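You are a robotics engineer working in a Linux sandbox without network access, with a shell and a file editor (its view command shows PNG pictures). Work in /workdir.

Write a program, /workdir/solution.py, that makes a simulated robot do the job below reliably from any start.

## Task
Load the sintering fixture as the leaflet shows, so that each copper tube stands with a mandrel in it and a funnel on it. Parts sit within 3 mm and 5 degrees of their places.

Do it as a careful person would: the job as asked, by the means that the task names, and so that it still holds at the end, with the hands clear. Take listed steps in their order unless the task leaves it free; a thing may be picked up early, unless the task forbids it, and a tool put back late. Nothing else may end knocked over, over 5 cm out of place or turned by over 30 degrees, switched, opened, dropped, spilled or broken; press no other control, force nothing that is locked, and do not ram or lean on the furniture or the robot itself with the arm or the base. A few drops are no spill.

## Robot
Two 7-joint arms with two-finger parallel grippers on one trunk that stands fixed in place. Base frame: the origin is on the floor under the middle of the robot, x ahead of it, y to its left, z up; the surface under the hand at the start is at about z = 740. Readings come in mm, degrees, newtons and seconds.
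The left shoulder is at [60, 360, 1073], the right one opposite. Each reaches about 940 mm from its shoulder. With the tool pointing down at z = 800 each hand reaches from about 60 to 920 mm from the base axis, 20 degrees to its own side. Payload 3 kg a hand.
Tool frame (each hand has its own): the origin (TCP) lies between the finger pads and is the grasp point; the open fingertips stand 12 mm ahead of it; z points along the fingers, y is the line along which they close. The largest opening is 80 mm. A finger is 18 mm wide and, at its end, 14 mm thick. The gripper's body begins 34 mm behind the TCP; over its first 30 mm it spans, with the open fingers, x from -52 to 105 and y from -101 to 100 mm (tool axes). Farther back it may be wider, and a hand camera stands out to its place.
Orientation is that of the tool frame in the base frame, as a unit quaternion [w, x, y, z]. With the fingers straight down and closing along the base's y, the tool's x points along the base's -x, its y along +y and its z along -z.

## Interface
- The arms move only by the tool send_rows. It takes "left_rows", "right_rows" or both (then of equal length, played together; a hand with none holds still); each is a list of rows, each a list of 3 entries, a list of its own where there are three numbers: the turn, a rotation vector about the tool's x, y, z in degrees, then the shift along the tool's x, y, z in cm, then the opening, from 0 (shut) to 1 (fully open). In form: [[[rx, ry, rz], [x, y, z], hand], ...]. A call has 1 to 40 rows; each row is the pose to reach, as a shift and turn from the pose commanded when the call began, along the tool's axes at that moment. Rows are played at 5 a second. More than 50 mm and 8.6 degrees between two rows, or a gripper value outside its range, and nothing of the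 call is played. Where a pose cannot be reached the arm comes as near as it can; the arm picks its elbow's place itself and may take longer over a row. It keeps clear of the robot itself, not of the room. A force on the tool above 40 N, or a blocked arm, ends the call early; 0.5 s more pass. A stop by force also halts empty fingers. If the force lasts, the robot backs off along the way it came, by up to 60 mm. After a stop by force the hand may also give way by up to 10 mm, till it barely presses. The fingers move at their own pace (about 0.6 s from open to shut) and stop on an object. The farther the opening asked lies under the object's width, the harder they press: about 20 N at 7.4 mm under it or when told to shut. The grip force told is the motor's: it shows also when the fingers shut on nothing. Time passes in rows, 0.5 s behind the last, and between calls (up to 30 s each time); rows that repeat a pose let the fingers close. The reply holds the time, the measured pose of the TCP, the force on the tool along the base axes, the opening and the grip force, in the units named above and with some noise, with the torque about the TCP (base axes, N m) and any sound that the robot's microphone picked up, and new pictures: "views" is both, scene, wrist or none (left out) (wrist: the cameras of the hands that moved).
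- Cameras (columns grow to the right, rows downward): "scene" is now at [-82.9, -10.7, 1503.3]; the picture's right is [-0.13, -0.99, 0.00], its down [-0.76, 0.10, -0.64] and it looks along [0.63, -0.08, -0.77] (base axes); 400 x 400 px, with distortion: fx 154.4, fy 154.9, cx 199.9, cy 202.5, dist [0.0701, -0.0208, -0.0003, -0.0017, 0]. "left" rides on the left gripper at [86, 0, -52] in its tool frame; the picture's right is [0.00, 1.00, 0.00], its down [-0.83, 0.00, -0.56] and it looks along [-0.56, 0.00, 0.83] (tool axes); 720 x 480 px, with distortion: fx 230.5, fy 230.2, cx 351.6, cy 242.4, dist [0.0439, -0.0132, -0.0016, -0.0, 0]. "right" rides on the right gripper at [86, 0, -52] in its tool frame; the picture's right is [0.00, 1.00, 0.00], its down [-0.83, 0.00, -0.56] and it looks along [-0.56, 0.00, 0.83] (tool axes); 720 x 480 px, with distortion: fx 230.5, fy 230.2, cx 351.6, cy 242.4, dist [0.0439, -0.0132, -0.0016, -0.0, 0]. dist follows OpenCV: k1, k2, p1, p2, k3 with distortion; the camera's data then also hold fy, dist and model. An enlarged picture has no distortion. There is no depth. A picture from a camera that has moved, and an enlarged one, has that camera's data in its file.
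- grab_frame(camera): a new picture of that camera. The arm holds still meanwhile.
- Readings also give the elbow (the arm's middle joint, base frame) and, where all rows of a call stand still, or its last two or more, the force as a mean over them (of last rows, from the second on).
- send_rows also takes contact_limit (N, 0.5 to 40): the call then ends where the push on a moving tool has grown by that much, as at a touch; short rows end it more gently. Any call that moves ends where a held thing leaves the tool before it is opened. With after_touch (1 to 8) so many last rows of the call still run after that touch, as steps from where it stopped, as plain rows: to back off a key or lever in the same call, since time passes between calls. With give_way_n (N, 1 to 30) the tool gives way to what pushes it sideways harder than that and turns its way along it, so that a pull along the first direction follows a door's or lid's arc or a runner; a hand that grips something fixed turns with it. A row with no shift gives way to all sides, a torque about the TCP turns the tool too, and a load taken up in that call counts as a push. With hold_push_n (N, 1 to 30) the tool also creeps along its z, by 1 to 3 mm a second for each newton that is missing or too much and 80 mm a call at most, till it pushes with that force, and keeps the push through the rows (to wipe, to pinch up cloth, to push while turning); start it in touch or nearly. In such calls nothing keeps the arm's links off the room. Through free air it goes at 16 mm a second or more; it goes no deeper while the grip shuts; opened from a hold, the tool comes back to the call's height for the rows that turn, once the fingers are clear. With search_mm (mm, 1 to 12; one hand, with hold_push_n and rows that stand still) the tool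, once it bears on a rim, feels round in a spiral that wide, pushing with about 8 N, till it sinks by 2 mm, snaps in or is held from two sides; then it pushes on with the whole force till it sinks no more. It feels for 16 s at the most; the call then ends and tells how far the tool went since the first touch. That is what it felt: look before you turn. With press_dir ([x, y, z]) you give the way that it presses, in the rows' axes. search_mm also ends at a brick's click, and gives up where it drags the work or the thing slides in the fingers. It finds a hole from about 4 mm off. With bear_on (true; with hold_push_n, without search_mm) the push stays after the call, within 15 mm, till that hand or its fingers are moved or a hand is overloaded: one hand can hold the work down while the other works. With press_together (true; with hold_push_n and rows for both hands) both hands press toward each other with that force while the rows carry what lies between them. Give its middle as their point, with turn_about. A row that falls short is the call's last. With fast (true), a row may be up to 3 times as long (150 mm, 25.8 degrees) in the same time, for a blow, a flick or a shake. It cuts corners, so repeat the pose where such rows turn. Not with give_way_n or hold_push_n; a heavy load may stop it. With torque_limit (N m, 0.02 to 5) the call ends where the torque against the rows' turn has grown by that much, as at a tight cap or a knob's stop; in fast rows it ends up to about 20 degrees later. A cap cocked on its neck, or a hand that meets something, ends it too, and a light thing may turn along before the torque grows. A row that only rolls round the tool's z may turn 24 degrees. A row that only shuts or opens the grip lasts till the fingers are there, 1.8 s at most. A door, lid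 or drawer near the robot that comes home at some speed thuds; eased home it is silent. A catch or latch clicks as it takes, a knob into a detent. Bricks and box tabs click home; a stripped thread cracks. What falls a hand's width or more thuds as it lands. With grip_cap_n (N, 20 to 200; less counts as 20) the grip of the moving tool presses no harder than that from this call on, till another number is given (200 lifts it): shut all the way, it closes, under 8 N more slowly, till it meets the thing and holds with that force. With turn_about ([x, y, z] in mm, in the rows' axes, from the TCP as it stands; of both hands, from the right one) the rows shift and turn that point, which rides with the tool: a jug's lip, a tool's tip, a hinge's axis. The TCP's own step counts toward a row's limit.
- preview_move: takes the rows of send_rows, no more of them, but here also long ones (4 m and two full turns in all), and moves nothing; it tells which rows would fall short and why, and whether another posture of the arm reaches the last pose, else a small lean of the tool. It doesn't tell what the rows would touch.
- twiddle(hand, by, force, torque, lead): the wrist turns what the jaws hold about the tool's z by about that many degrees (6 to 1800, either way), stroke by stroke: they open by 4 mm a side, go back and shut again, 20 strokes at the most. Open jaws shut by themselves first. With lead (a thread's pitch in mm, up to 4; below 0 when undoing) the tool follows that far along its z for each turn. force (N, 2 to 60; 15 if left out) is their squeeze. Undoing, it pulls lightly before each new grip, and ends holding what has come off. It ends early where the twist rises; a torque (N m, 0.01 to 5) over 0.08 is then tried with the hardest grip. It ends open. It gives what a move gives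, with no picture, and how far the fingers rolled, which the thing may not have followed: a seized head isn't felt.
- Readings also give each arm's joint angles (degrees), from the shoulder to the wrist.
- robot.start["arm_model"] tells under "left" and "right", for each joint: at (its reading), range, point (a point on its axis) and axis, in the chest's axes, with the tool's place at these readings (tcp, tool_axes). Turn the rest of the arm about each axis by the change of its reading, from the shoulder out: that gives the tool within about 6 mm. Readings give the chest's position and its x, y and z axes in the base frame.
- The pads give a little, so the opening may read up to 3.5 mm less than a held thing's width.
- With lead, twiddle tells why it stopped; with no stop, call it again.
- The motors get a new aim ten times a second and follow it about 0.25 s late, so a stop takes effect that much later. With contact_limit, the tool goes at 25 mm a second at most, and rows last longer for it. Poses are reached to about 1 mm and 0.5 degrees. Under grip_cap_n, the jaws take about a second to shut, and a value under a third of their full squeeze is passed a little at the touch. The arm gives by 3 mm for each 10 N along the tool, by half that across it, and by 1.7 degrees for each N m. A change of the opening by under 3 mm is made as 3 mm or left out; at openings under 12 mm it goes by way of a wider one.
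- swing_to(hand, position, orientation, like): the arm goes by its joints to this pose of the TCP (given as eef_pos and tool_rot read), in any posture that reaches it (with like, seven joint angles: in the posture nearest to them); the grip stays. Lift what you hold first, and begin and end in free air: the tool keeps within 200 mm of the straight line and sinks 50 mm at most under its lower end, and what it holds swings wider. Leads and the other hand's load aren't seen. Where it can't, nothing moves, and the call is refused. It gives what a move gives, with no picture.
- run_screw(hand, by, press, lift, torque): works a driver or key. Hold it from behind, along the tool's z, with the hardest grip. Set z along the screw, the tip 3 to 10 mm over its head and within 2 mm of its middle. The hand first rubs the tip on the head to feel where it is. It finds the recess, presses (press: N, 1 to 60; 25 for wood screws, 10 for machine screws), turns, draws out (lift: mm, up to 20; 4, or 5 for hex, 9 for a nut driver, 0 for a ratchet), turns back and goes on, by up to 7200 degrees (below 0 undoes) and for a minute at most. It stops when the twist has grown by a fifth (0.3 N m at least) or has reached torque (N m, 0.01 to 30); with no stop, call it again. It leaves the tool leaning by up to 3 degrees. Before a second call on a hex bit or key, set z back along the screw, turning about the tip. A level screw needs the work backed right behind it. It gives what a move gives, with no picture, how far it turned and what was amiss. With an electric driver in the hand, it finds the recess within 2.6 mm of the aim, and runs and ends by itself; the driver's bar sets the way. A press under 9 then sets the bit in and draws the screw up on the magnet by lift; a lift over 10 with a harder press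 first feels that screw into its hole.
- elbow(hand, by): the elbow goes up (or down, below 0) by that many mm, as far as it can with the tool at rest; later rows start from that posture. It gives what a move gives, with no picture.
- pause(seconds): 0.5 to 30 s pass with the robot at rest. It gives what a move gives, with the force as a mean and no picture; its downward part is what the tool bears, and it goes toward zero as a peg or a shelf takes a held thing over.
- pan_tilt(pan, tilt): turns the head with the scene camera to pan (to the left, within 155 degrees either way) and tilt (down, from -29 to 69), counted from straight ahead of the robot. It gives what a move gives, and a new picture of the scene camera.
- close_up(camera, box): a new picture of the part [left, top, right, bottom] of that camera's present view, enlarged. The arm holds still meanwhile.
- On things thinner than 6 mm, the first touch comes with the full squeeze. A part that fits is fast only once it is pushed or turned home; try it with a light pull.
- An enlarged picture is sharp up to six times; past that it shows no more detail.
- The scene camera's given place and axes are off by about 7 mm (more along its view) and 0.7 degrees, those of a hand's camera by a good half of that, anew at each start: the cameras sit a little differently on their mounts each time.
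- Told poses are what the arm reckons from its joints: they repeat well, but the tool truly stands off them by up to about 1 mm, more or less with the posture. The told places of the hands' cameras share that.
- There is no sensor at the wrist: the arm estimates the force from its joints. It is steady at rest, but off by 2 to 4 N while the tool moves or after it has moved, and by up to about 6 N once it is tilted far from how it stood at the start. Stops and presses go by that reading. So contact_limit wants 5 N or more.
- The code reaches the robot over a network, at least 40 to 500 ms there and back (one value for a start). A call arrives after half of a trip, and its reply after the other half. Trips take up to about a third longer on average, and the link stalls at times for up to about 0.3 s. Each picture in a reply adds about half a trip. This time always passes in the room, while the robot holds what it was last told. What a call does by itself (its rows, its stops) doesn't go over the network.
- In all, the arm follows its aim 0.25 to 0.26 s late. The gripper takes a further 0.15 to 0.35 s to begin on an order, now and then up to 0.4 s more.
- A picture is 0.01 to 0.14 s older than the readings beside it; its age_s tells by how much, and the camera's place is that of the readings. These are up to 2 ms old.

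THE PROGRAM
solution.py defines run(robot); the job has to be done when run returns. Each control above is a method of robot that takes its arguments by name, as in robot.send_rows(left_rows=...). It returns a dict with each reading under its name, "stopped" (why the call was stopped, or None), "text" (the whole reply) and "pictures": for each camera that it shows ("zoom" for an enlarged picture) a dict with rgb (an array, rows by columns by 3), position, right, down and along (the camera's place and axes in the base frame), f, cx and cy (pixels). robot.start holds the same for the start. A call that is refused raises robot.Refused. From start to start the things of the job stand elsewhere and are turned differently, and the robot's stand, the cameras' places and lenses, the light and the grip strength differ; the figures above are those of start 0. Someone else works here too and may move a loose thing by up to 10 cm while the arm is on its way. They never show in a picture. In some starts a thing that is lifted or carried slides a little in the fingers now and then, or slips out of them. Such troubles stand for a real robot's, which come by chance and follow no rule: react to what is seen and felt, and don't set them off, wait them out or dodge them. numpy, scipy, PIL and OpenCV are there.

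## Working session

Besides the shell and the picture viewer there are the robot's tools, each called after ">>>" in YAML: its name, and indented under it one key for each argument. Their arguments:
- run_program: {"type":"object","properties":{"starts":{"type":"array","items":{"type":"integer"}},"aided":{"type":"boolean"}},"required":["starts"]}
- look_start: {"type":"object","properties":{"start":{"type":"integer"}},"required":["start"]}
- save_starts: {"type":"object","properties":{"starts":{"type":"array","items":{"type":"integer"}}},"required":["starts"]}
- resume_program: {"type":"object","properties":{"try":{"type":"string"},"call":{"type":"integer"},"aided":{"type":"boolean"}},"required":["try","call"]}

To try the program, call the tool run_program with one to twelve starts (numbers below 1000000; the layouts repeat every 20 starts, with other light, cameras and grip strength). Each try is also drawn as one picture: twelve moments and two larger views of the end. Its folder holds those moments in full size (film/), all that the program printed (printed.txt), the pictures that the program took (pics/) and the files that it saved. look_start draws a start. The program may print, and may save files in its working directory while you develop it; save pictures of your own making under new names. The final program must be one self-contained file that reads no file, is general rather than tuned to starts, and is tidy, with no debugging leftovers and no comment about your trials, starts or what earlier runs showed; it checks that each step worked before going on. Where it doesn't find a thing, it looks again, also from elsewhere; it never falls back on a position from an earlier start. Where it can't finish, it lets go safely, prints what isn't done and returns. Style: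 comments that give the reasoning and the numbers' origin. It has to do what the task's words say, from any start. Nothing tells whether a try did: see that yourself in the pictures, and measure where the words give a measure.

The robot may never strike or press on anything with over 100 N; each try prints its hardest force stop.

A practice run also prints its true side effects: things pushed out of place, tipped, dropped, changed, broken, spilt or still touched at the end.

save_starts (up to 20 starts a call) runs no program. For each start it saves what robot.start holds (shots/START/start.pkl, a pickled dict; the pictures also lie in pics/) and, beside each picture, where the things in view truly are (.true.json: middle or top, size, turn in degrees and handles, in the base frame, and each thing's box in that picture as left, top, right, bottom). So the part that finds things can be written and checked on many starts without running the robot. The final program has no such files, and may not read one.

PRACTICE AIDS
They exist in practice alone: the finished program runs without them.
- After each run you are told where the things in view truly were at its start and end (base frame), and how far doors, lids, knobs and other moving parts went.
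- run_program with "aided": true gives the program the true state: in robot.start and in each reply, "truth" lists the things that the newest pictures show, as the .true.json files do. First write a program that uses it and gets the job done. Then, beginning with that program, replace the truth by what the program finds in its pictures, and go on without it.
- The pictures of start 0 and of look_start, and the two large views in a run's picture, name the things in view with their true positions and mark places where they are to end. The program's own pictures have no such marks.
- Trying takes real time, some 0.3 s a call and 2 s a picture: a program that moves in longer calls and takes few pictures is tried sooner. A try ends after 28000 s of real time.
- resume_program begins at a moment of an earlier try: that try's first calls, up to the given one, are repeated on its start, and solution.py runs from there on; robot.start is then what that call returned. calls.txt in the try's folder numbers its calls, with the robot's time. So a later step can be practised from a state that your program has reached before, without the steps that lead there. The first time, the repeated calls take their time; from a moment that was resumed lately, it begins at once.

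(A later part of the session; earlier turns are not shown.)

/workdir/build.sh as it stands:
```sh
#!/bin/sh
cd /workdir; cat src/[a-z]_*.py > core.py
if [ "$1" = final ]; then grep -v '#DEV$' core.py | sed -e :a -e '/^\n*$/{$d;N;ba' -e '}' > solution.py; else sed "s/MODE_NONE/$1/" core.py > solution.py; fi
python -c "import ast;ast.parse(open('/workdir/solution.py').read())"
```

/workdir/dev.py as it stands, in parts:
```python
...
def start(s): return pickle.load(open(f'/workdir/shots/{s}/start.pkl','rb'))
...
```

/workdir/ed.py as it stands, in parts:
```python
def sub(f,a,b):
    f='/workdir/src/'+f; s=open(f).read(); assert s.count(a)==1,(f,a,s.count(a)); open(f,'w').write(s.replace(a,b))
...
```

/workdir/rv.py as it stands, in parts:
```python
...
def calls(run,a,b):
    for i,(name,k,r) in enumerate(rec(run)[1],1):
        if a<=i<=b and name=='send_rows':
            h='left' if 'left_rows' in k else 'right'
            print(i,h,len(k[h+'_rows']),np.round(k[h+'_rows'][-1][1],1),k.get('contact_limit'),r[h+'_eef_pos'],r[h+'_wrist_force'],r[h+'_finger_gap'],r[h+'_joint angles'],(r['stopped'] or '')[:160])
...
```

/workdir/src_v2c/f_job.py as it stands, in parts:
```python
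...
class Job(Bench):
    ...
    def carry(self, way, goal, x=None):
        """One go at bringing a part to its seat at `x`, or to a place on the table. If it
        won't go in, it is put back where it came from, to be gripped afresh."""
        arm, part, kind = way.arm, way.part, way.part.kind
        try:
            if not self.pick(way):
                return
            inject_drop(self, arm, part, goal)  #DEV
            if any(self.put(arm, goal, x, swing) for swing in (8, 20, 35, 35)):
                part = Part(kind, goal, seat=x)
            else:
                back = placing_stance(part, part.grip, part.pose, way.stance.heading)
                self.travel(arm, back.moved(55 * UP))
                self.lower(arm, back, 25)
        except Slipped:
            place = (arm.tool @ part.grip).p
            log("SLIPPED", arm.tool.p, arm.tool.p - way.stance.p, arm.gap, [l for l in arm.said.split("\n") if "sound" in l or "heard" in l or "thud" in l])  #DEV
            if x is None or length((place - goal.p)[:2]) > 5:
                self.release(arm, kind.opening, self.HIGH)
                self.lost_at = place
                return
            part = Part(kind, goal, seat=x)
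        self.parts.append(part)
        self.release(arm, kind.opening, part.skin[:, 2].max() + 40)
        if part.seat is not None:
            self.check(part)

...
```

>>> run_program:
  starts: [51,102,104,105,106,107,108,109,110,111,112,113]

```text
start 51: the program ran to its end; ended at 622 s after 313 calls; force stops 0; side effects: none; picture: runs/089_start51/film.png
truly, at the start (base frame, mm): ceramic post middle [590.0, 266.0, 792.0], turned -116.0 degrees; ceramic post middle [571.0, 227.0, 792.0], turned -116.0 degrees; guide bar middle [492.0, 77.0, 746.0], turned 93.0 degrees; swaged tube middle [721.0, 287.0, 801.0], turned -87.0 degrees; swaged tube middle [724.0, 243.0, 801.0], turned -87.0 degrees; swaged tube middle [726.0, 199.0, 801.0], turned -87.0 degrees; steel mandrel middle [667.0, -175.0, 813.0], turned -60.0 degrees; steel mandrel middle [688.0, -213.0, 813.0], turned -60.0 degrees; steel mandrel middle [710.0, -251.0, 813.0], turned -60.0 degrees; powder funnel middle [492.0, -128.0, 765.0], turned -81.0 degrees; powder funnel middle [582.0, -274.0, 765.0], turned -177.0 degrees; powder funnel middle [568.0, -145.0, 765.0], turned 119.0 degrees; mandrel stand middle [688.0, -213.0, 755.0], turned -60.0 degrees; post stand middle [580.0, 247.0, 755.0], turned -116.0 degrees; tube stand middle [724.0, 243.0, 755.0], turned -87.0 degrees
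truly, at the end (base frame, mm): ceramic post middle [660.0, -95.0, 791.0], turned -56.0 degrees; ceramic post middle [660.0, 95.0, 791.0], turned -131.0 degrees; guide bar middle [660.0, 0.0, 819.0], turned 90.0 degrees; swaged tube middle [660.0, -48.0, 803.0], turned -116.0 degrees; swaged tube middle [660.0, 0.0, 803.0], turned -74.0 degrees; swaged tube middle [660.0, 48.0, 803.0], turned -73.0 degrees; steel mandrel middle [660.0, -1.0, 823.0], turned -49.0 degrees; steel mandrel middle [659.0, -49.0, 823.0], turned -30.0 degrees; steel mandrel middle [660.0, 48.0, 823.0], turned -16.0 degrees; powder funnel middle [660.0, 0.0, 850.0], turned -97.0 degrees; powder funnel middle [661.0, -48.0, 850.0], turned -132.0 degrees; powder funnel middle [660.0, 48.0, 850.0], turned 89.0 degrees
The fixture is loaded.

start 102: the program ran to its end; ended at 587 s after 307 calls; force stops 0; side effects: none; picture: runs/089_start102/film.png
truly, at the start (base frame, mm): ceramic post middle [521.0, 178.0, 792.0], turned -84.0 degrees; ceramic post middle [525.0, 134.0, 792.0], turned -84.0 degrees; guide bar middle [530.0, -261.0, 746.0], turned 94.0 degrees; swaged tube middle [693.0, 118.0, 801.0], turned -78.0 degrees; swaged tube middle [702.0, 75.0, 801.0], turned -78.0 degrees; swaged tube middle [711.0, 32.0, 801.0], turned -78.0 degrees; steel mandrel middle [638.0, -400.0, 813.0], turned -93.0 degrees; steel mandrel middle [636.0, -444.0, 813.0], turned -93.0 degrees; steel mandrel middle [634.0, -488.0, 813.0], turned -93.0 degrees; powder funnel middle [466.0, 18.0, 765.0], turned -68.0 degrees; powder funnel middle [718.0, -442.0, 765.0], turned 136.0 degrees; powder funnel middle [436.0, -287.0, 765.0], turned -34.0 degrees; mandrel stand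 middle [636.0, -444.0, 755.0], turned -93.0 degrees; post stand middle [523.0, 156.0, 755.0], turned -84.0 degrees; tube stand middle [702.0, 75.0, 755.0], turned -78.0 degrees
truly, at the end (base frame, mm): ceramic post middle [660.0, -245.0, 791.0], turned -129.0 degrees; ceramic post middle [660.0, -55.0, 791.0], turned -99.0 degrees; guide bar middle [660.0, -150.0, 819.0], turned 90.0 degrees; swaged tube middle [660.0, -102.0, 803.0], turned -93.0 degrees; swaged tube middle [660.0, -150.0, 803.0], turned -31.0 degrees; swaged tube middle [660.0, -198.0, 803.0], turned -48.0 degrees; steel mandrel middle [660.0, -199.0, 823.0], turned -79.0 degrees; steel mandrel middle [660.0, -151.0, 823.0], turned -34.0 degrees; steel mandrel middle [659.0, -103.0, 823.0], turned -34.0 degrees; powder funnel middle [660.0, -151.0, 850.0], turned -52.0 degrees; powder funnel middle [661.0, -198.0, 850.0], turned -180.0 degrees; powder funnel middle [660.0, -103.0, 850.0], turned -94.0 degrees
The fixture is loaded.

start 104: the program ran to its end; ended at 501 s after 292 calls; force stops 0; side effects: none; picture: runs/089_start104/film.png
truly, at the start (base frame, mm): ceramic post middle [503.0, 283.0, 792.0], turned -119.0 degrees; ceramic post middle [482.0, 245.0, 792.0], turned -119.0 degrees; guide bar middle [455.0, 0.0, 746.0], turned 89.0 degrees; swaged tube middle [688.0, 290.0, 801.0], turned -111.0 degrees; swaged tube middle [672.0, 249.0, 801.0], turned -111.0 degrees; swaged tube middle [656.0, 207.0, 801.0], turned -111.0 degrees; steel mandrel middle [662.0, -237.0, 813.0], turned -69.0 degrees; steel mandrel middle [678.0, -278.0, 813.0], turned -69.0 degrees; steel mandrel middle [694.0, -319.0, 813.0], turned -69.0 degrees; powder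 funnel middle [527.0, 35.0, 765.0], turned -83.0 degrees; powder funnel middle [748.0, -152.0, 765.0], turned -112.0 degrees; powder funnel middle [556.0, -309.0, 765.0], turned 60.0 degrees; mandrel stand middle [678.0, -278.0, 755.0], turned -69.0 degrees; tube stand middle [672.0, 249.0, 755.0], turned -111.0 degrees; post stand middle [493.0, 264.0, 755.0], turned -119.0 degrees; sintering leaflet middle [940.0, -16.0, 873.0], turned -103.0 degrees
truly, at the end (base frame, mm): ceramic post middle [660.0, -95.0, 791.0], turned -74.0 degrees; ceramic post middle [660.0, 95.0, 791.0], turned -134.0 degrees; guide bar middle [660.0, 1.0, 819.0], turned 90.0 degrees; swaged tube middle [660.0, -48.0, 803.0], turned -170.0 degrees; swaged tube middle [660.0, 48.0, 803.0], turned -155.0 degrees; swaged tube middle [660.0, 0.0, 803.0], turned -126.0 degrees; steel mandrel middle [660.0, 0.0, 823.0], turned -51.0 degrees; steel mandrel middle [660.0, -47.0, 823.0], turned -22.0 degrees; steel mandrel middle [661.0, 48.0, 824.0], turned -6.0 degrees; powder funnel middle [660.0, 0.0, 850.0], turned -68.0 degrees; powder funnel middle [660.0, -48.0, 850.0], turned -82.0 degrees; powder funnel middle [661.0, 47.0, 850.0], turned -180.0 degrees; post stand middle [493.0, 264.0, 755.0], turned -119.0 degrees
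The fixture is loaded.

start 105: the program ran to its end; ended at 521 s after 292 calls; force stops 0; side effects: none; picture: runs/089_start105/film.png
truly, at the start (base frame, mm): ceramic post middle [528.0, 102.0, 792.0], turned -91.0 degrees; ceramic post middle [527.0, 58.0, 792.0], turned -91.0 degrees; guide bar middle [559.0, -152.0, 746.0], turned -126.0 degrees; swaged tube middle [724.0, 247.0, 801.0], turned -119.0 degrees; swaged tube middle [703.0, 209.0, 801.0], turned -119.0 degrees; swaged tube middle [681.0, 170.0, 801.0], turned -119.0 degrees; steel mandrel middle [617.0, -289.0, 813.0], turned -90.0 degrees; steel mandrel middle [616.0, -333.0, 813.0], turned -90.0 degrees; steel mandrel middle [616.0, -377.0, 813.0], turned -90.0 degrees; powder funnel middle [538.0, -8.0, 765.0], turned -122.0 degrees; powder funnel middle [535.0, -389.0, 765.0], turned 92.0 degrees; powder funnel middle [768.0, -407.0, 765.0], turned 23.0 degrees; mandrel stand middle [616.0, -333.0, 755.0], turned -90.0 degrees; tube stand middle [703.0, 209.0, 755.0], turned -119.0 degrees; post stand middle [527.0, 80.0, 755.0], turned -91.0 degrees
truly, at the end (base frame, mm): ceramic post middle [710.0, -5.0, 791.0], turned -120.0 degrees; ceramic post middle [710.0, -195.0, 791.0], turned -121.0 degrees; guide bar middle [710.0, -100.0, 819.0], turned -90.0 degrees; swaged tube middle [710.0, -100.0, 803.0], turned -59.0 degrees; swaged tube middle [710.0, -52.0, 803.0], turned -89.0 degrees; swaged tube middle [710.0, -148.0, 803.0], turned -105.0 degrees; steel mandrel middle [710.0, -52.0, 823.0], turned -106.0 degrees; steel mandrel middle [711.0, -148.0, 823.0], turned -106.0 degrees; steel mandrel middle [710.0, -101.0, 823.0], turned -76.0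 degrees; powder funnel middle [710.0, -100.0, 850.0], turned -122.0 degrees; powder funnel middle [711.0, -52.0, 850.0], turned -163.0 degrees; powder funnel middle [710.0, -148.0, 850.0], turned 68.0 degrees
The fixture is loaded.

start 106: the program ran to its end; ended at 585 s after 318 calls; force stops 0; side effects: none; picture: runs/089_start106/film.png
truly, at the start (base frame, mm): ceramic post middle [463.0, 169.0, 792.0], turned -86.0 degrees; ceramic post middle [466.0, 125.0, 792.0], turned -86.0 degrees; guide bar middle [498.0, -24.0, 746.0], turned 36.0 degrees; swaged tube middle [728.0, 242.0, 801.0], turned -86.0 degrees; swaged tube middle [731.0, 198.0, 801.0], turned -86.0 degrees; swaged tube middle [734.0, 154.0, 801.0], turned -86.0 degrees; steel mandrel middle [703.0, -318.0, 813.0], turned -64.0 degrees; steel mandrel middle [722.0, -358.0, 813.0], turned -64.0 degrees; steel mandrel middle [742.0, -397.0, 813.0], turned -64.0 degrees; powder funnel middle [738.0, 40.0, 765.0], turned 111.0 degrees; powder funnel middle [507.0, -149.0, 765.0], turned -18.0 degrees; powder funnel middle [627.0, -316.0, 765.0], turned -177.0 degrees; mandrel stand middle [722.0, -357.0, 755.0], turned -64.0 degrees; tube stand middle [731.0, 198.0, 755.0], turned -86.0 degrees; post stand middle [465.0, 147.0, 755.0], turned -86.0 degrees
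truly, at the end (base frame, mm): ceramic post middle [660.0, -145.0, 791.0], turned -146.0 degrees; ceramic post middle [660.0, 45.0, 791.0], turned -86.0 degrees; guide bar middle [660.0, -50.0, 819.0], turned 90.0 degrees; swaged tube middle [660.0, -2.0, 803.0], turned -102.0 degrees; swaged tube middle [660.0, -50.0, 803.0], turned -87.0 degrees; swaged tube middle [660.0, -98.0, 803.0], turned -88.0 degrees; steel mandrel middle [660.0, -98.0, 823.0], turned -47.0 degrees; steel mandrel middle [661.0, -2.0, 824.0], turned -21.0 degrees; steel mandrel middle [660.0, -50.0, 823.0], turned -36.0 degrees; powder funnel middle [661.0, -49.0, 850.0], turned -132.0 degrees; powder funnel middle [659.0, -98.0, 850.0], turned -22.0 degrees; powder funnel middle [661.0, -2.0, 850.0], turned -98.0 degrees
The fixture is loaded.

start 107: the program ran to its end; ended at 590 s after 312 calls; force stops 0; side effects: none; picture: runs/089_start107/film.png
truly, at the start (base frame, mm): ceramic post middle [579.0, 335.0, 792.0], turned -74.0 degrees; ceramic post middle [591.0, 292.0, 792.0], turned -74.0 degrees; guide bar middle [576.0, 43.0, 746.0], turned -124.0 degrees; swaged tube middle [711.0, 356.0, 801.0], turned -78.0 degrees; swaged tube middle [720.0, 312.0, 801.0], turned -78.0 degrees; swaged tube middle [729.0, 269.0, 801.0], turned -78.0 degrees; steel mandrel middle [681.0, -140.0, 813.0], turned -78.0 degrees; steel mandrel middle [690.0, -184.0, 813.0], turned -78.0 degrees; steel mandrel middle [699.0, -227.0, 813.0], turned -78.0 degrees; powder funnel middle [495.0, -167.0, 765.0], turned -157.0 degrees; powder funnel middle [702.0, -397.0, 765.0], turned 129.0 degrees; powder funnel middle [836.0, -250.0, 765.0], turned 55.0 degrees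; mandrel stand middle [690.0, -183.0, 755.0], turned -78.0 degrees; post stand middle [585.0, 313.0, 755.0], turned -74.0 degrees; tube stand middle [720.0, 312.0, 755.0], turned -78.0 degrees
truly, at the end (base frame, mm): ceramic post middle [710.0, -45.0, 791.0], turned -43.0 degrees; ceramic post middle [710.0, 145.0, 791.0], turned -89.0 degrees; guide bar middle [710.0, 50.0, 819.0], turned -90.0 degrees; swaged tube middle [710.0, 50.0, 803.0], turned -77.0 degrees; swaged tube middle [710.0, 98.0, 803.0], turned -63.0 degrees; swaged tube middle [710.0, 2.0, 803.0], turned -63.0 degrees; steel mandrel middle [709.0, 97.0, 823.0], turned -95.0 degrees; steel mandrel middle [709.0, 51.0, 823.0], turned -139.0 degrees; steel mandrel middle [709.0, 2.0, 823.0], turned -64.0 degrees; powder funnel middle [711.0, 2.0, 850.0], turned -157.0 degrees; powder funnel middle [709.0, 98.0, 850.0], turned 83.0 degrees; powder funnel middle [710.0, 50.0, 850.0], turned 100.0 degrees
The fixture is loaded.

start 108: the program ran to its end; ended at 500 s after 292 calls; force stops 0; side effects: none; picture: runs/089_start108/film.png
truly, at the start (base frame, mm): ceramic post middle [539.0, 167.0, 792.0], turned -60.0 degrees; ceramic post middle [561.0, 129.0, 792.0], turned -60.0 degrees; guide bar middle [430.0, -112.0, 746.0], turned 97.0 degrees; swaged tube middle [680.0, 205.0, 801.0], turned -77.0 degrees; swaged tube middle [690.0, 162.0, 801.0], turned -77.0 degrees; swaged tube middle [699.0, 120.0, 801.0], turned -77.0 degrees; steel mandrel middle [597.0, -298.0, 813.0], turned -61.0 degrees; steel mandrel middle [618.0, -337.0, 813.0], turned -61.0 degrees; steel mandrel middle [639.0, -376.0, 813.0], turned -61.0 degrees; powder funnel middle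 [735.0, -152.0, 765.0], turned 136.0 degrees; powder funnel middle [497.0, 2.0, 765.0], turned -74.0 degrees; powder funnel middle [431.0, -501.0, 765.0], turned 81.0 degrees; mandrel stand middle [618.0, -337.0, 755.0], turned -61.0 degrees; tube stand middle [690.0, 162.0, 755.0], turned -77.0 degrees; post stand middle [550.0, 148.0, 755.0], turned -60.0 degrees; sintering leaflet middle [901.0, -94.0, 873.0], turned -92.0 degrees
truly, at the end (base frame, mm): ceramic post middle [610.0, -195.0, 791.0], turned -117.0 degrees; ceramic post middle [610.0, -5.0, 791.0], turned -56.0 degrees; guide bar middle [610.0, -100.0, 819.0], turned 90.0 degrees; swaged tube middle [610.0, -100.0, 803.0], turned -92.0 degrees; swaged tube middle [610.0, -52.0, 803.0], turned -77.0 degrees; swaged tube middle [610.0, -148.0, 803.0], turned -91.0 degrees; steel mandrel middle [610.0, -54.0, 823.0], turned -29.0 degrees; steel mandrel middle [610.0, -101.0, 824.0], turned -32.0 degrees; steel mandrel middle [610.0, -149.0, 823.0], turned -31.0 degrees; powder funnel middle [610.0, -148.0, 850.0], turned 135.0 degrees; powder funnel middle [611.0, -99.0, 850.0], turned -14.0 degrees; powder funnel middle [611.0, -53.0, 850.0], turned 156.0 degrees
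The fixture is loaded.

start 109: the program ran to its end; ended at 625 s after 343 calls; force stops 0; side effects: none; picture: runs/089_start109/film.png
truly, at the start (base frame, mm): ceramic post middle [578.0, 262.0, 792.0], turned -98.0 degrees; ceramic post middle [572.0, 218.0, 792.0], turned -98.0 degrees; guide bar middle [595.0, 44.0, 746.0], turned -78.0 degrees; swaged tube middle [732.0, 186.0, 801.0], turned -64.0 degrees; swaged tube middle [751.0, 147.0, 801.0], turned -64.0 degrees; swaged tube middle [771.0, 107.0, 801.0], turned -64.0 degrees; steel mandrel middle [617.0, -175.0, 813.0], turned -74.0 degrees; steel mandrel middle [629.0, -218.0, 813.0], turned -74.0 degrees; steel mandrel middle [642.0, -260.0, 813.0], turned -74.0 degrees; powder funnel middle [768.0, -6.0, 765.0], turned 129.0 degrees; powder funnel middle [717.0, -236.0, 765.0], turned -151.0 degrees; powder funnel middle [522.0, -352.0, 765.0], turned 157.0 degrees; mandrel stand middle [629.0, -218.0, 755.0], turned -74.0 degrees; post stand middle [575.0, 240.0, 755.0], turned -98.0 degrees
truly, at the end (base frame, mm): ceramic post middle [710.0, 45.0, 791.0], turned 172.0 degrees; ceramic post middle [710.0, -145.0, 791.0], turned -7.0 degrees; guide bar middle [710.0, -50.0, 819.0], turned -90.0 degrees; swaged tube middle [710.0, -2.0, 803.0], turned -78.0 degrees; swaged tube middle [710.0, -50.0, 803.0], turned -48.0 degrees; swaged tube middle [710.0, -98.0, 803.0], turned -48.0 degrees; steel mandrel middle [709.0, -2.0, 823.0], turned -91.0 degrees; steel mandrel middle [710.0, -98.0, 823.0], turned -73.0 degrees; steel mandrel middle [710.0, -50.0, 824.0], turned -29.0 degrees; powder funnel middle [711.0, -50.0, 850.0], turned -36.0 degrees; powder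 funnel middle [711.0, -2.0, 850.0], turned -166.0 degrees; powder funnel middle [711.0, -98.0, 850.0], turned -128.0 degrees
The fixture is loaded.

start 110: the program ran to its end; ended at 657 s after 317 calls; force stops 0; side effects: none; picture: runs/089_start110/film.png
truly, at the start (base frame, mm): ceramic post middle [443.0, 333.0, 792.0], turned -79.0 degrees; ceramic post middle [452.0, 290.0, 792.0], turned -79.0 degrees; guide bar middle [500.0, -207.0, 746.0], turned -103.0 degrees; swaged tube middle [557.0, 334.0, 801.0], turned -106.0 degrees; swaged tube middle [545.0, 292.0, 801.0], turned -106.0 degrees; swaged tube middle [533.0, 250.0, 801.0], turned -106.0 degrees; steel mandrel middle [603.0, -175.0, 813.0], turned -64.0 degrees; steel mandrel middle [623.0, -215.0, 813.0], turned -64.0 degrees; steel mandrel middle [642.0, -254.0, 813.0], turned -64.0 degrees; powder funnel middle [462.0, -45.0, 765.0], turned 176.0 degrees; powder funnel middle [404.0, -335.0, 765.0], turned 2.0 degrees; powder funnel middle [347.0, -69.0, 765.0], turned -171.0 degrees; tube stand middle [545.0, 292.0, 755.0], turned -106.0 degrees; post stand middle [447.0, 311.0, 755.0], turned -79.0 degrees; mandrel stand middle [623.0, -215.0, 755.0], turned -64.0 degrees; sintering leaflet middle [798.0, 132.0, 873.0], turned -109.0 degrees
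truly, at the end (base frame, mm): ceramic post middle [560.0, 145.0, 791.0], turned -108.0 degrees; ceramic post middle [560.0, -45.0, 791.0], turned -79.0 degrees; guide bar middle [560.0, 50.0, 819.0], turned -90.0 degrees; swaged tube middle [560.0, 98.0, 803.0], turned -150.0 degrees; swaged tube middle [560.0, 50.0, 803.0], turned -120.0 degrees; swaged tube middle [561.0, 2.0, 803.0], turned -90.0 degrees; steel mandrel middle [561.0, 3.0, 824.0], turned -49.0 degrees; steel mandrel middle [560.0, 51.0, 823.0], turned -20.0 degrees; steel mandrel middle [561.0, 98.0, 823.0], turned -21.0 degrees; powder funnel middle [562.0, 3.0, 850.0], turned -154.0 degrees; powder funnel middle [561.0, 98.0, 850.0], turned -45.0 degrees; powder funnel middle [560.0, 50.0, 850.0], turned -171.0 degrees; post stand middle [447.0, 311.0, 755.0], turned -79.0 degrees; tube stand middle [545.0, 292.0, 755.0], turned -106.0 degrees
The fixture is loaded.

start 111: the program ran to its end; ended at 578 s after 313 calls; force stops 0; side effects: none; picture: runs/089_start111/film.png
truly, at the start (base frame, mm): ceramic post middle [590.0, 266.0, 792.0], turned -116.0 degrees; ceramic post middle [571.0, 227.0, 792.0], turned -116.0 degrees; guide bar middle [492.0, 77.0, 746.0], turned 93.0 degrees; swaged tube middle [721.0, 287.0, 801.0], turned -87.0 degrees; swaged tube middle [724.0, 243.0, 801.0], turned -87.0 degrees; swaged tube middle [726.0, 199.0, 801.0], turned -87.0 degrees; steel mandrel middle [667.0, -175.0, 813.0], turned -60.0 degrees; steel mandrel middle [688.0, -213.0, 813.0], turned -60.0 degrees; steel mandrel middle [710.0, -251.0, 813.0], turned -60.0 degrees; powder funnel middle [492.0, -128.0, 765.0], turned -81.0 degrees; powder funnel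 middle [582.0, -274.0, 765.0], turned -177.0 degrees; powder funnel middle [568.0, -145.0, 765.0], turned 119.0 degrees; mandrel stand middle [688.0, -213.0, 755.0], turned -60.0 degrees; post stand middle [580.0, 247.0, 755.0], turned -116.0 degrees; tube stand middle [724.0, 243.0, 755.0], turned -87.0 degrees
truly, at the end (base frame, mm): ceramic post middle [660.0, -95.0, 791.0], turned -56.0 degrees; ceramic post middle [660.0, 95.0, 791.0], turned -131.0 degrees; guide bar middle [660.0, 0.0, 819.0], turned 90.0 degrees; swaged tube middle [660.0, -48.0, 803.0], turned -116.0 degrees; swaged tube middle [660.0, 0.0, 803.0], turned -74.0 degrees; swaged tube middle [660.0, 47.0, 803.0], turned -74.0 degrees; steel mandrel middle [659.0, 0.0, 823.0], turned -48.0 degrees; steel mandrel middle [660.0, -49.0, 823.0], turned -31.0 degrees; steel mandrel middle [660.0, 47.0, 823.0], turned -15.0 degrees; powder funnel middle [660.0, 0.0, 850.0], turned -97.0 degrees; powder funnel middle [660.0, -48.0, 850.0], turned -132.0 degrees; powder funnel middle [660.0, 47.0, 850.0], turned 89.0 degrees
The fixture is loaded.

start 112: the program ran to its end; ended at 487 s after 292 calls; force stops 0; side effects: none; picture: runs/089_start112/film.png
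truly, at the start (base frame, mm): ceramic post middle [541.0, 282.0, 792.0], turned -54.0 degrees; ceramic post middle [567.0, 247.0, 792.0], turned -54.0 degrees; guide bar middle [549.0, -220.0, 746.0], turned 89.0 degrees; swaged tube middle [756.0, 304.0, 801.0], turned -87.0 degrees; swaged tube middle [758.0, 260.0, 801.0], turned -87.0 degrees; swaged tube middle [760.0, 216.0, 801.0], turned -87.0 degrees; steel mandrel middle [647.0, -181.0, 813.0], turned -87.0 degrees; steel mandrel middle [649.0, -224.0, 813.0], turned -87.0 degrees; steel mandrel middle [651.0, -268.0, 813.0], turned -87.0 degrees; powder funnel middle [728.0, -317.0, 765.0], turned 48.0 degrees; powder funnel middle [844.0, -335.0, 765.0], turned 80.0 degrees; powder funnel middle [635.0, -349.0, 765.0], turned -120.0 degrees; mandrel stand middle [649.0, -224.0, 755.0], turned -87.0 degrees; post stand middle [554.0, 264.0, 755.0], turned -54.0 degrees; tube stand middle [758.0, 260.0, 755.0], turned -87.0 degrees; sintering leaflet middle [926.0, -12.0, 873.0], turned -91.0 degrees
truly, at the end (base frame, mm): ceramic post middle [710.0, 95.0, 791.0], turned -99.0 degrees; ceramic post middle [710.0, -95.0, 791.0], turned -54.0 degrees; guide bar middle [710.0, 0.0, 819.0], turned 90.0 degrees; swaged tube middle [710.0, 48.0, 803.0], turned -102.0 degrees; swaged tube middle [710.0, -48.0, 803.0], turned -73.0 degrees; swaged tube middle [710.0, 0.0, 803.0], turned -104.0 degrees; steel mandrel middle [710.0, 0.0, 823.0], turned -71.0 degrees; steel mandrel middle [710.0, 48.0, 823.0], turned -161.0 degrees; steel mandrel middle [711.0, -47.0, 823.0], turned -86.0 degrees; powder funnel middle [710.0, 48.0, 850.0], turned 18.0 degrees; powder funnel middle [711.0, -48.0, 850.0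], turned 141.0 degrees; powder funnel middle [710.0, 0.0, 850.0], turned -60.0 degrees
The fixture is loaded.

start 113: the program ran to its end; ended at 579 s after 310 calls; force stops 0; side effects: none; picture: runs/089_start113/film.png
truly, at the start (base frame, mm): ceramic post middle [558.0, 246.0, 792.0], turned -113.0 degrees; ceramic post middle [541.0, 205.0, 792.0], turned -113.0 degrees; guide bar middle [571.0, 13.0, 746.0], turned -146.0 degrees; swaged tube middle [731.0, 222.0, 801.0], turned -74.0 degrees; swaged tube middle [743.0, 180.0, 801.0], turned -74.0 degrees; swaged tube middle [755.0, 138.0, 801.0], turned -74.0 degrees; steel mandrel middle [735.0, -299.0, 813.0], turned -108.0 degrees; steel mandrel middle [722.0, -341.0, 813.0], turned -108.0 degrees; steel mandrel middle [708.0, -383.0, 813.0], turned -108.0 degrees; powder funnel middle [763.0, -41.0, 765.0], turned -88.0 degrees; powder funnel middle [599.0, -140.0, 765.0], turned -83.0 degrees; powder funnel middle [508.0, -406.0, 765.0], turned -91.0 degrees; post stand middle [549.0, 226.0, 755.0], turned -113.0 degrees; mandrel stand middle [722.0, -341.0, 755.0], turned -108.0 degrees; tube stand middle [743.0, 180.0, 755.0], turned -74.0 degrees; sintering leaflet middle [963.0, -92.0, 873.0], turned -90.0 degrees
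truly, at the end (base frame, mm): ceramic post middle [710.0, -145.0, 791.0], turned -69.0 degrees; ceramic post middle [710.0, 45.0, 791.0], turned -142.0 degrees; guide bar middle [710.0, -51.0, 819.0], turned -90.0 degrees; swaged tube middle [710.0, -2.0, 803.0], turned -89.0 degrees; swaged tube middle [710.0, -98.0, 803.0], turned -29.0 degrees; swaged tube middle [710.0, -50.0, 803.0], turned -120.0 degrees; steel mandrel middle [711.0, -3.0, 823.0], turned -109.0 degrees; steel mandrel middle [710.0, -51.0, 823.0], turned -108.0 degrees; steel mandrel middle [710.0, -99.0, 823.0], turned -91.0 degrees; powder funnel middle [711.0, -2.0, 850.0], turned -133.0 degrees; powder funnel middle [711.0, -99.0, 850.0], turned -53.0 degrees; powder funnel middle [710.0, -51.0, 850.0], turned 14.0 degrees
The fixture is loaded.
```

```bash
cd /workdir; for r in runs/089_*; do echo "$r: $(grep -c ' pick ' $r/log.txt) picks; $(grep 'SLIPPED\|shift\|draw out' $r/log.txt | cut -c1-110 | tr '\n' '|')"; done
cat > recov.py <<'E'
"""Where a run without a log searched again (three or more wide pictures in a row after the first pick)."""
import sys,re
for r in sys.argv[1:]:
    L=[l.split() for l in open(r+'/calls.txt') if l[0].isdigit()]
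    s=''.join({'send_rows':'m','close_up':'c','grab_frame':'G','swing_to':'m'}.get(l[3],'?') for l in L)
    picks=[m.start() for m in re.finditer('Gmcm+c',s)]
    print(r,len(s),'picks',len(picks),'searches at',[m.start() for m in re.finditer('(m+G){3,}',s) if m.start()>picks[0]])
E
python recov.py runs/087_* runs/088_*
```

```text
runs/089_start102: 12 picks; 
runs/089_start104: 12 picks; 
runs/089_start105: 12 picks; 
runs/089_start106: 12 picks; 
runs/089_start107: 13 picks; 
runs/089_start108: 12 picks; 
runs/089_start109: 13 picks; 
runs/089_start110: 12 picks; 
runs/089_start111: 12 picks; 
runs/089_start112: 12 picks; 
runs/089_start113: 13 picks; 
runs/089_start51: 12 picks; 
runs/087_start89 331 picks 15 searches at []
runs/087_start90 309 picks 14 searches at []
runs/087_start91 313 picks 14 searches at []
runs/087_start92 292 picks 14 searches at []
runs/087_start93 384 picks 18 searches at [50, 162, 302]
runs/087_start94 292 picks 14 searches at []
runs/088_start100 324 picks 15 searches at [91]
runs/088_start95 453 picks 15 searches at [163, 302]
runs/088_start96 331 picks 15 searches at []
runs/088_start97 329 picks 15 searches at [207]
runs/088_start98 324 picks 15 searches at [187]
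runs/088_start99 302 picks 14 searches at []
```

```bash
cd /workdir && python - <<'E'
from ed import sub
sub('f_job.py','''        except Slipped:
            place = (arm.tool @ part.grip).p
''','''        except Slipped:
            print(f"A {kind.name} slipped out of the fingers.")
            place = (arm.tool @ part.grip).p
''')
E
sh build.sh; grep -n "slipped out" solution.py
```

```text
1710:            print(f"A {kind.name} slipped out of the fingers.")
```

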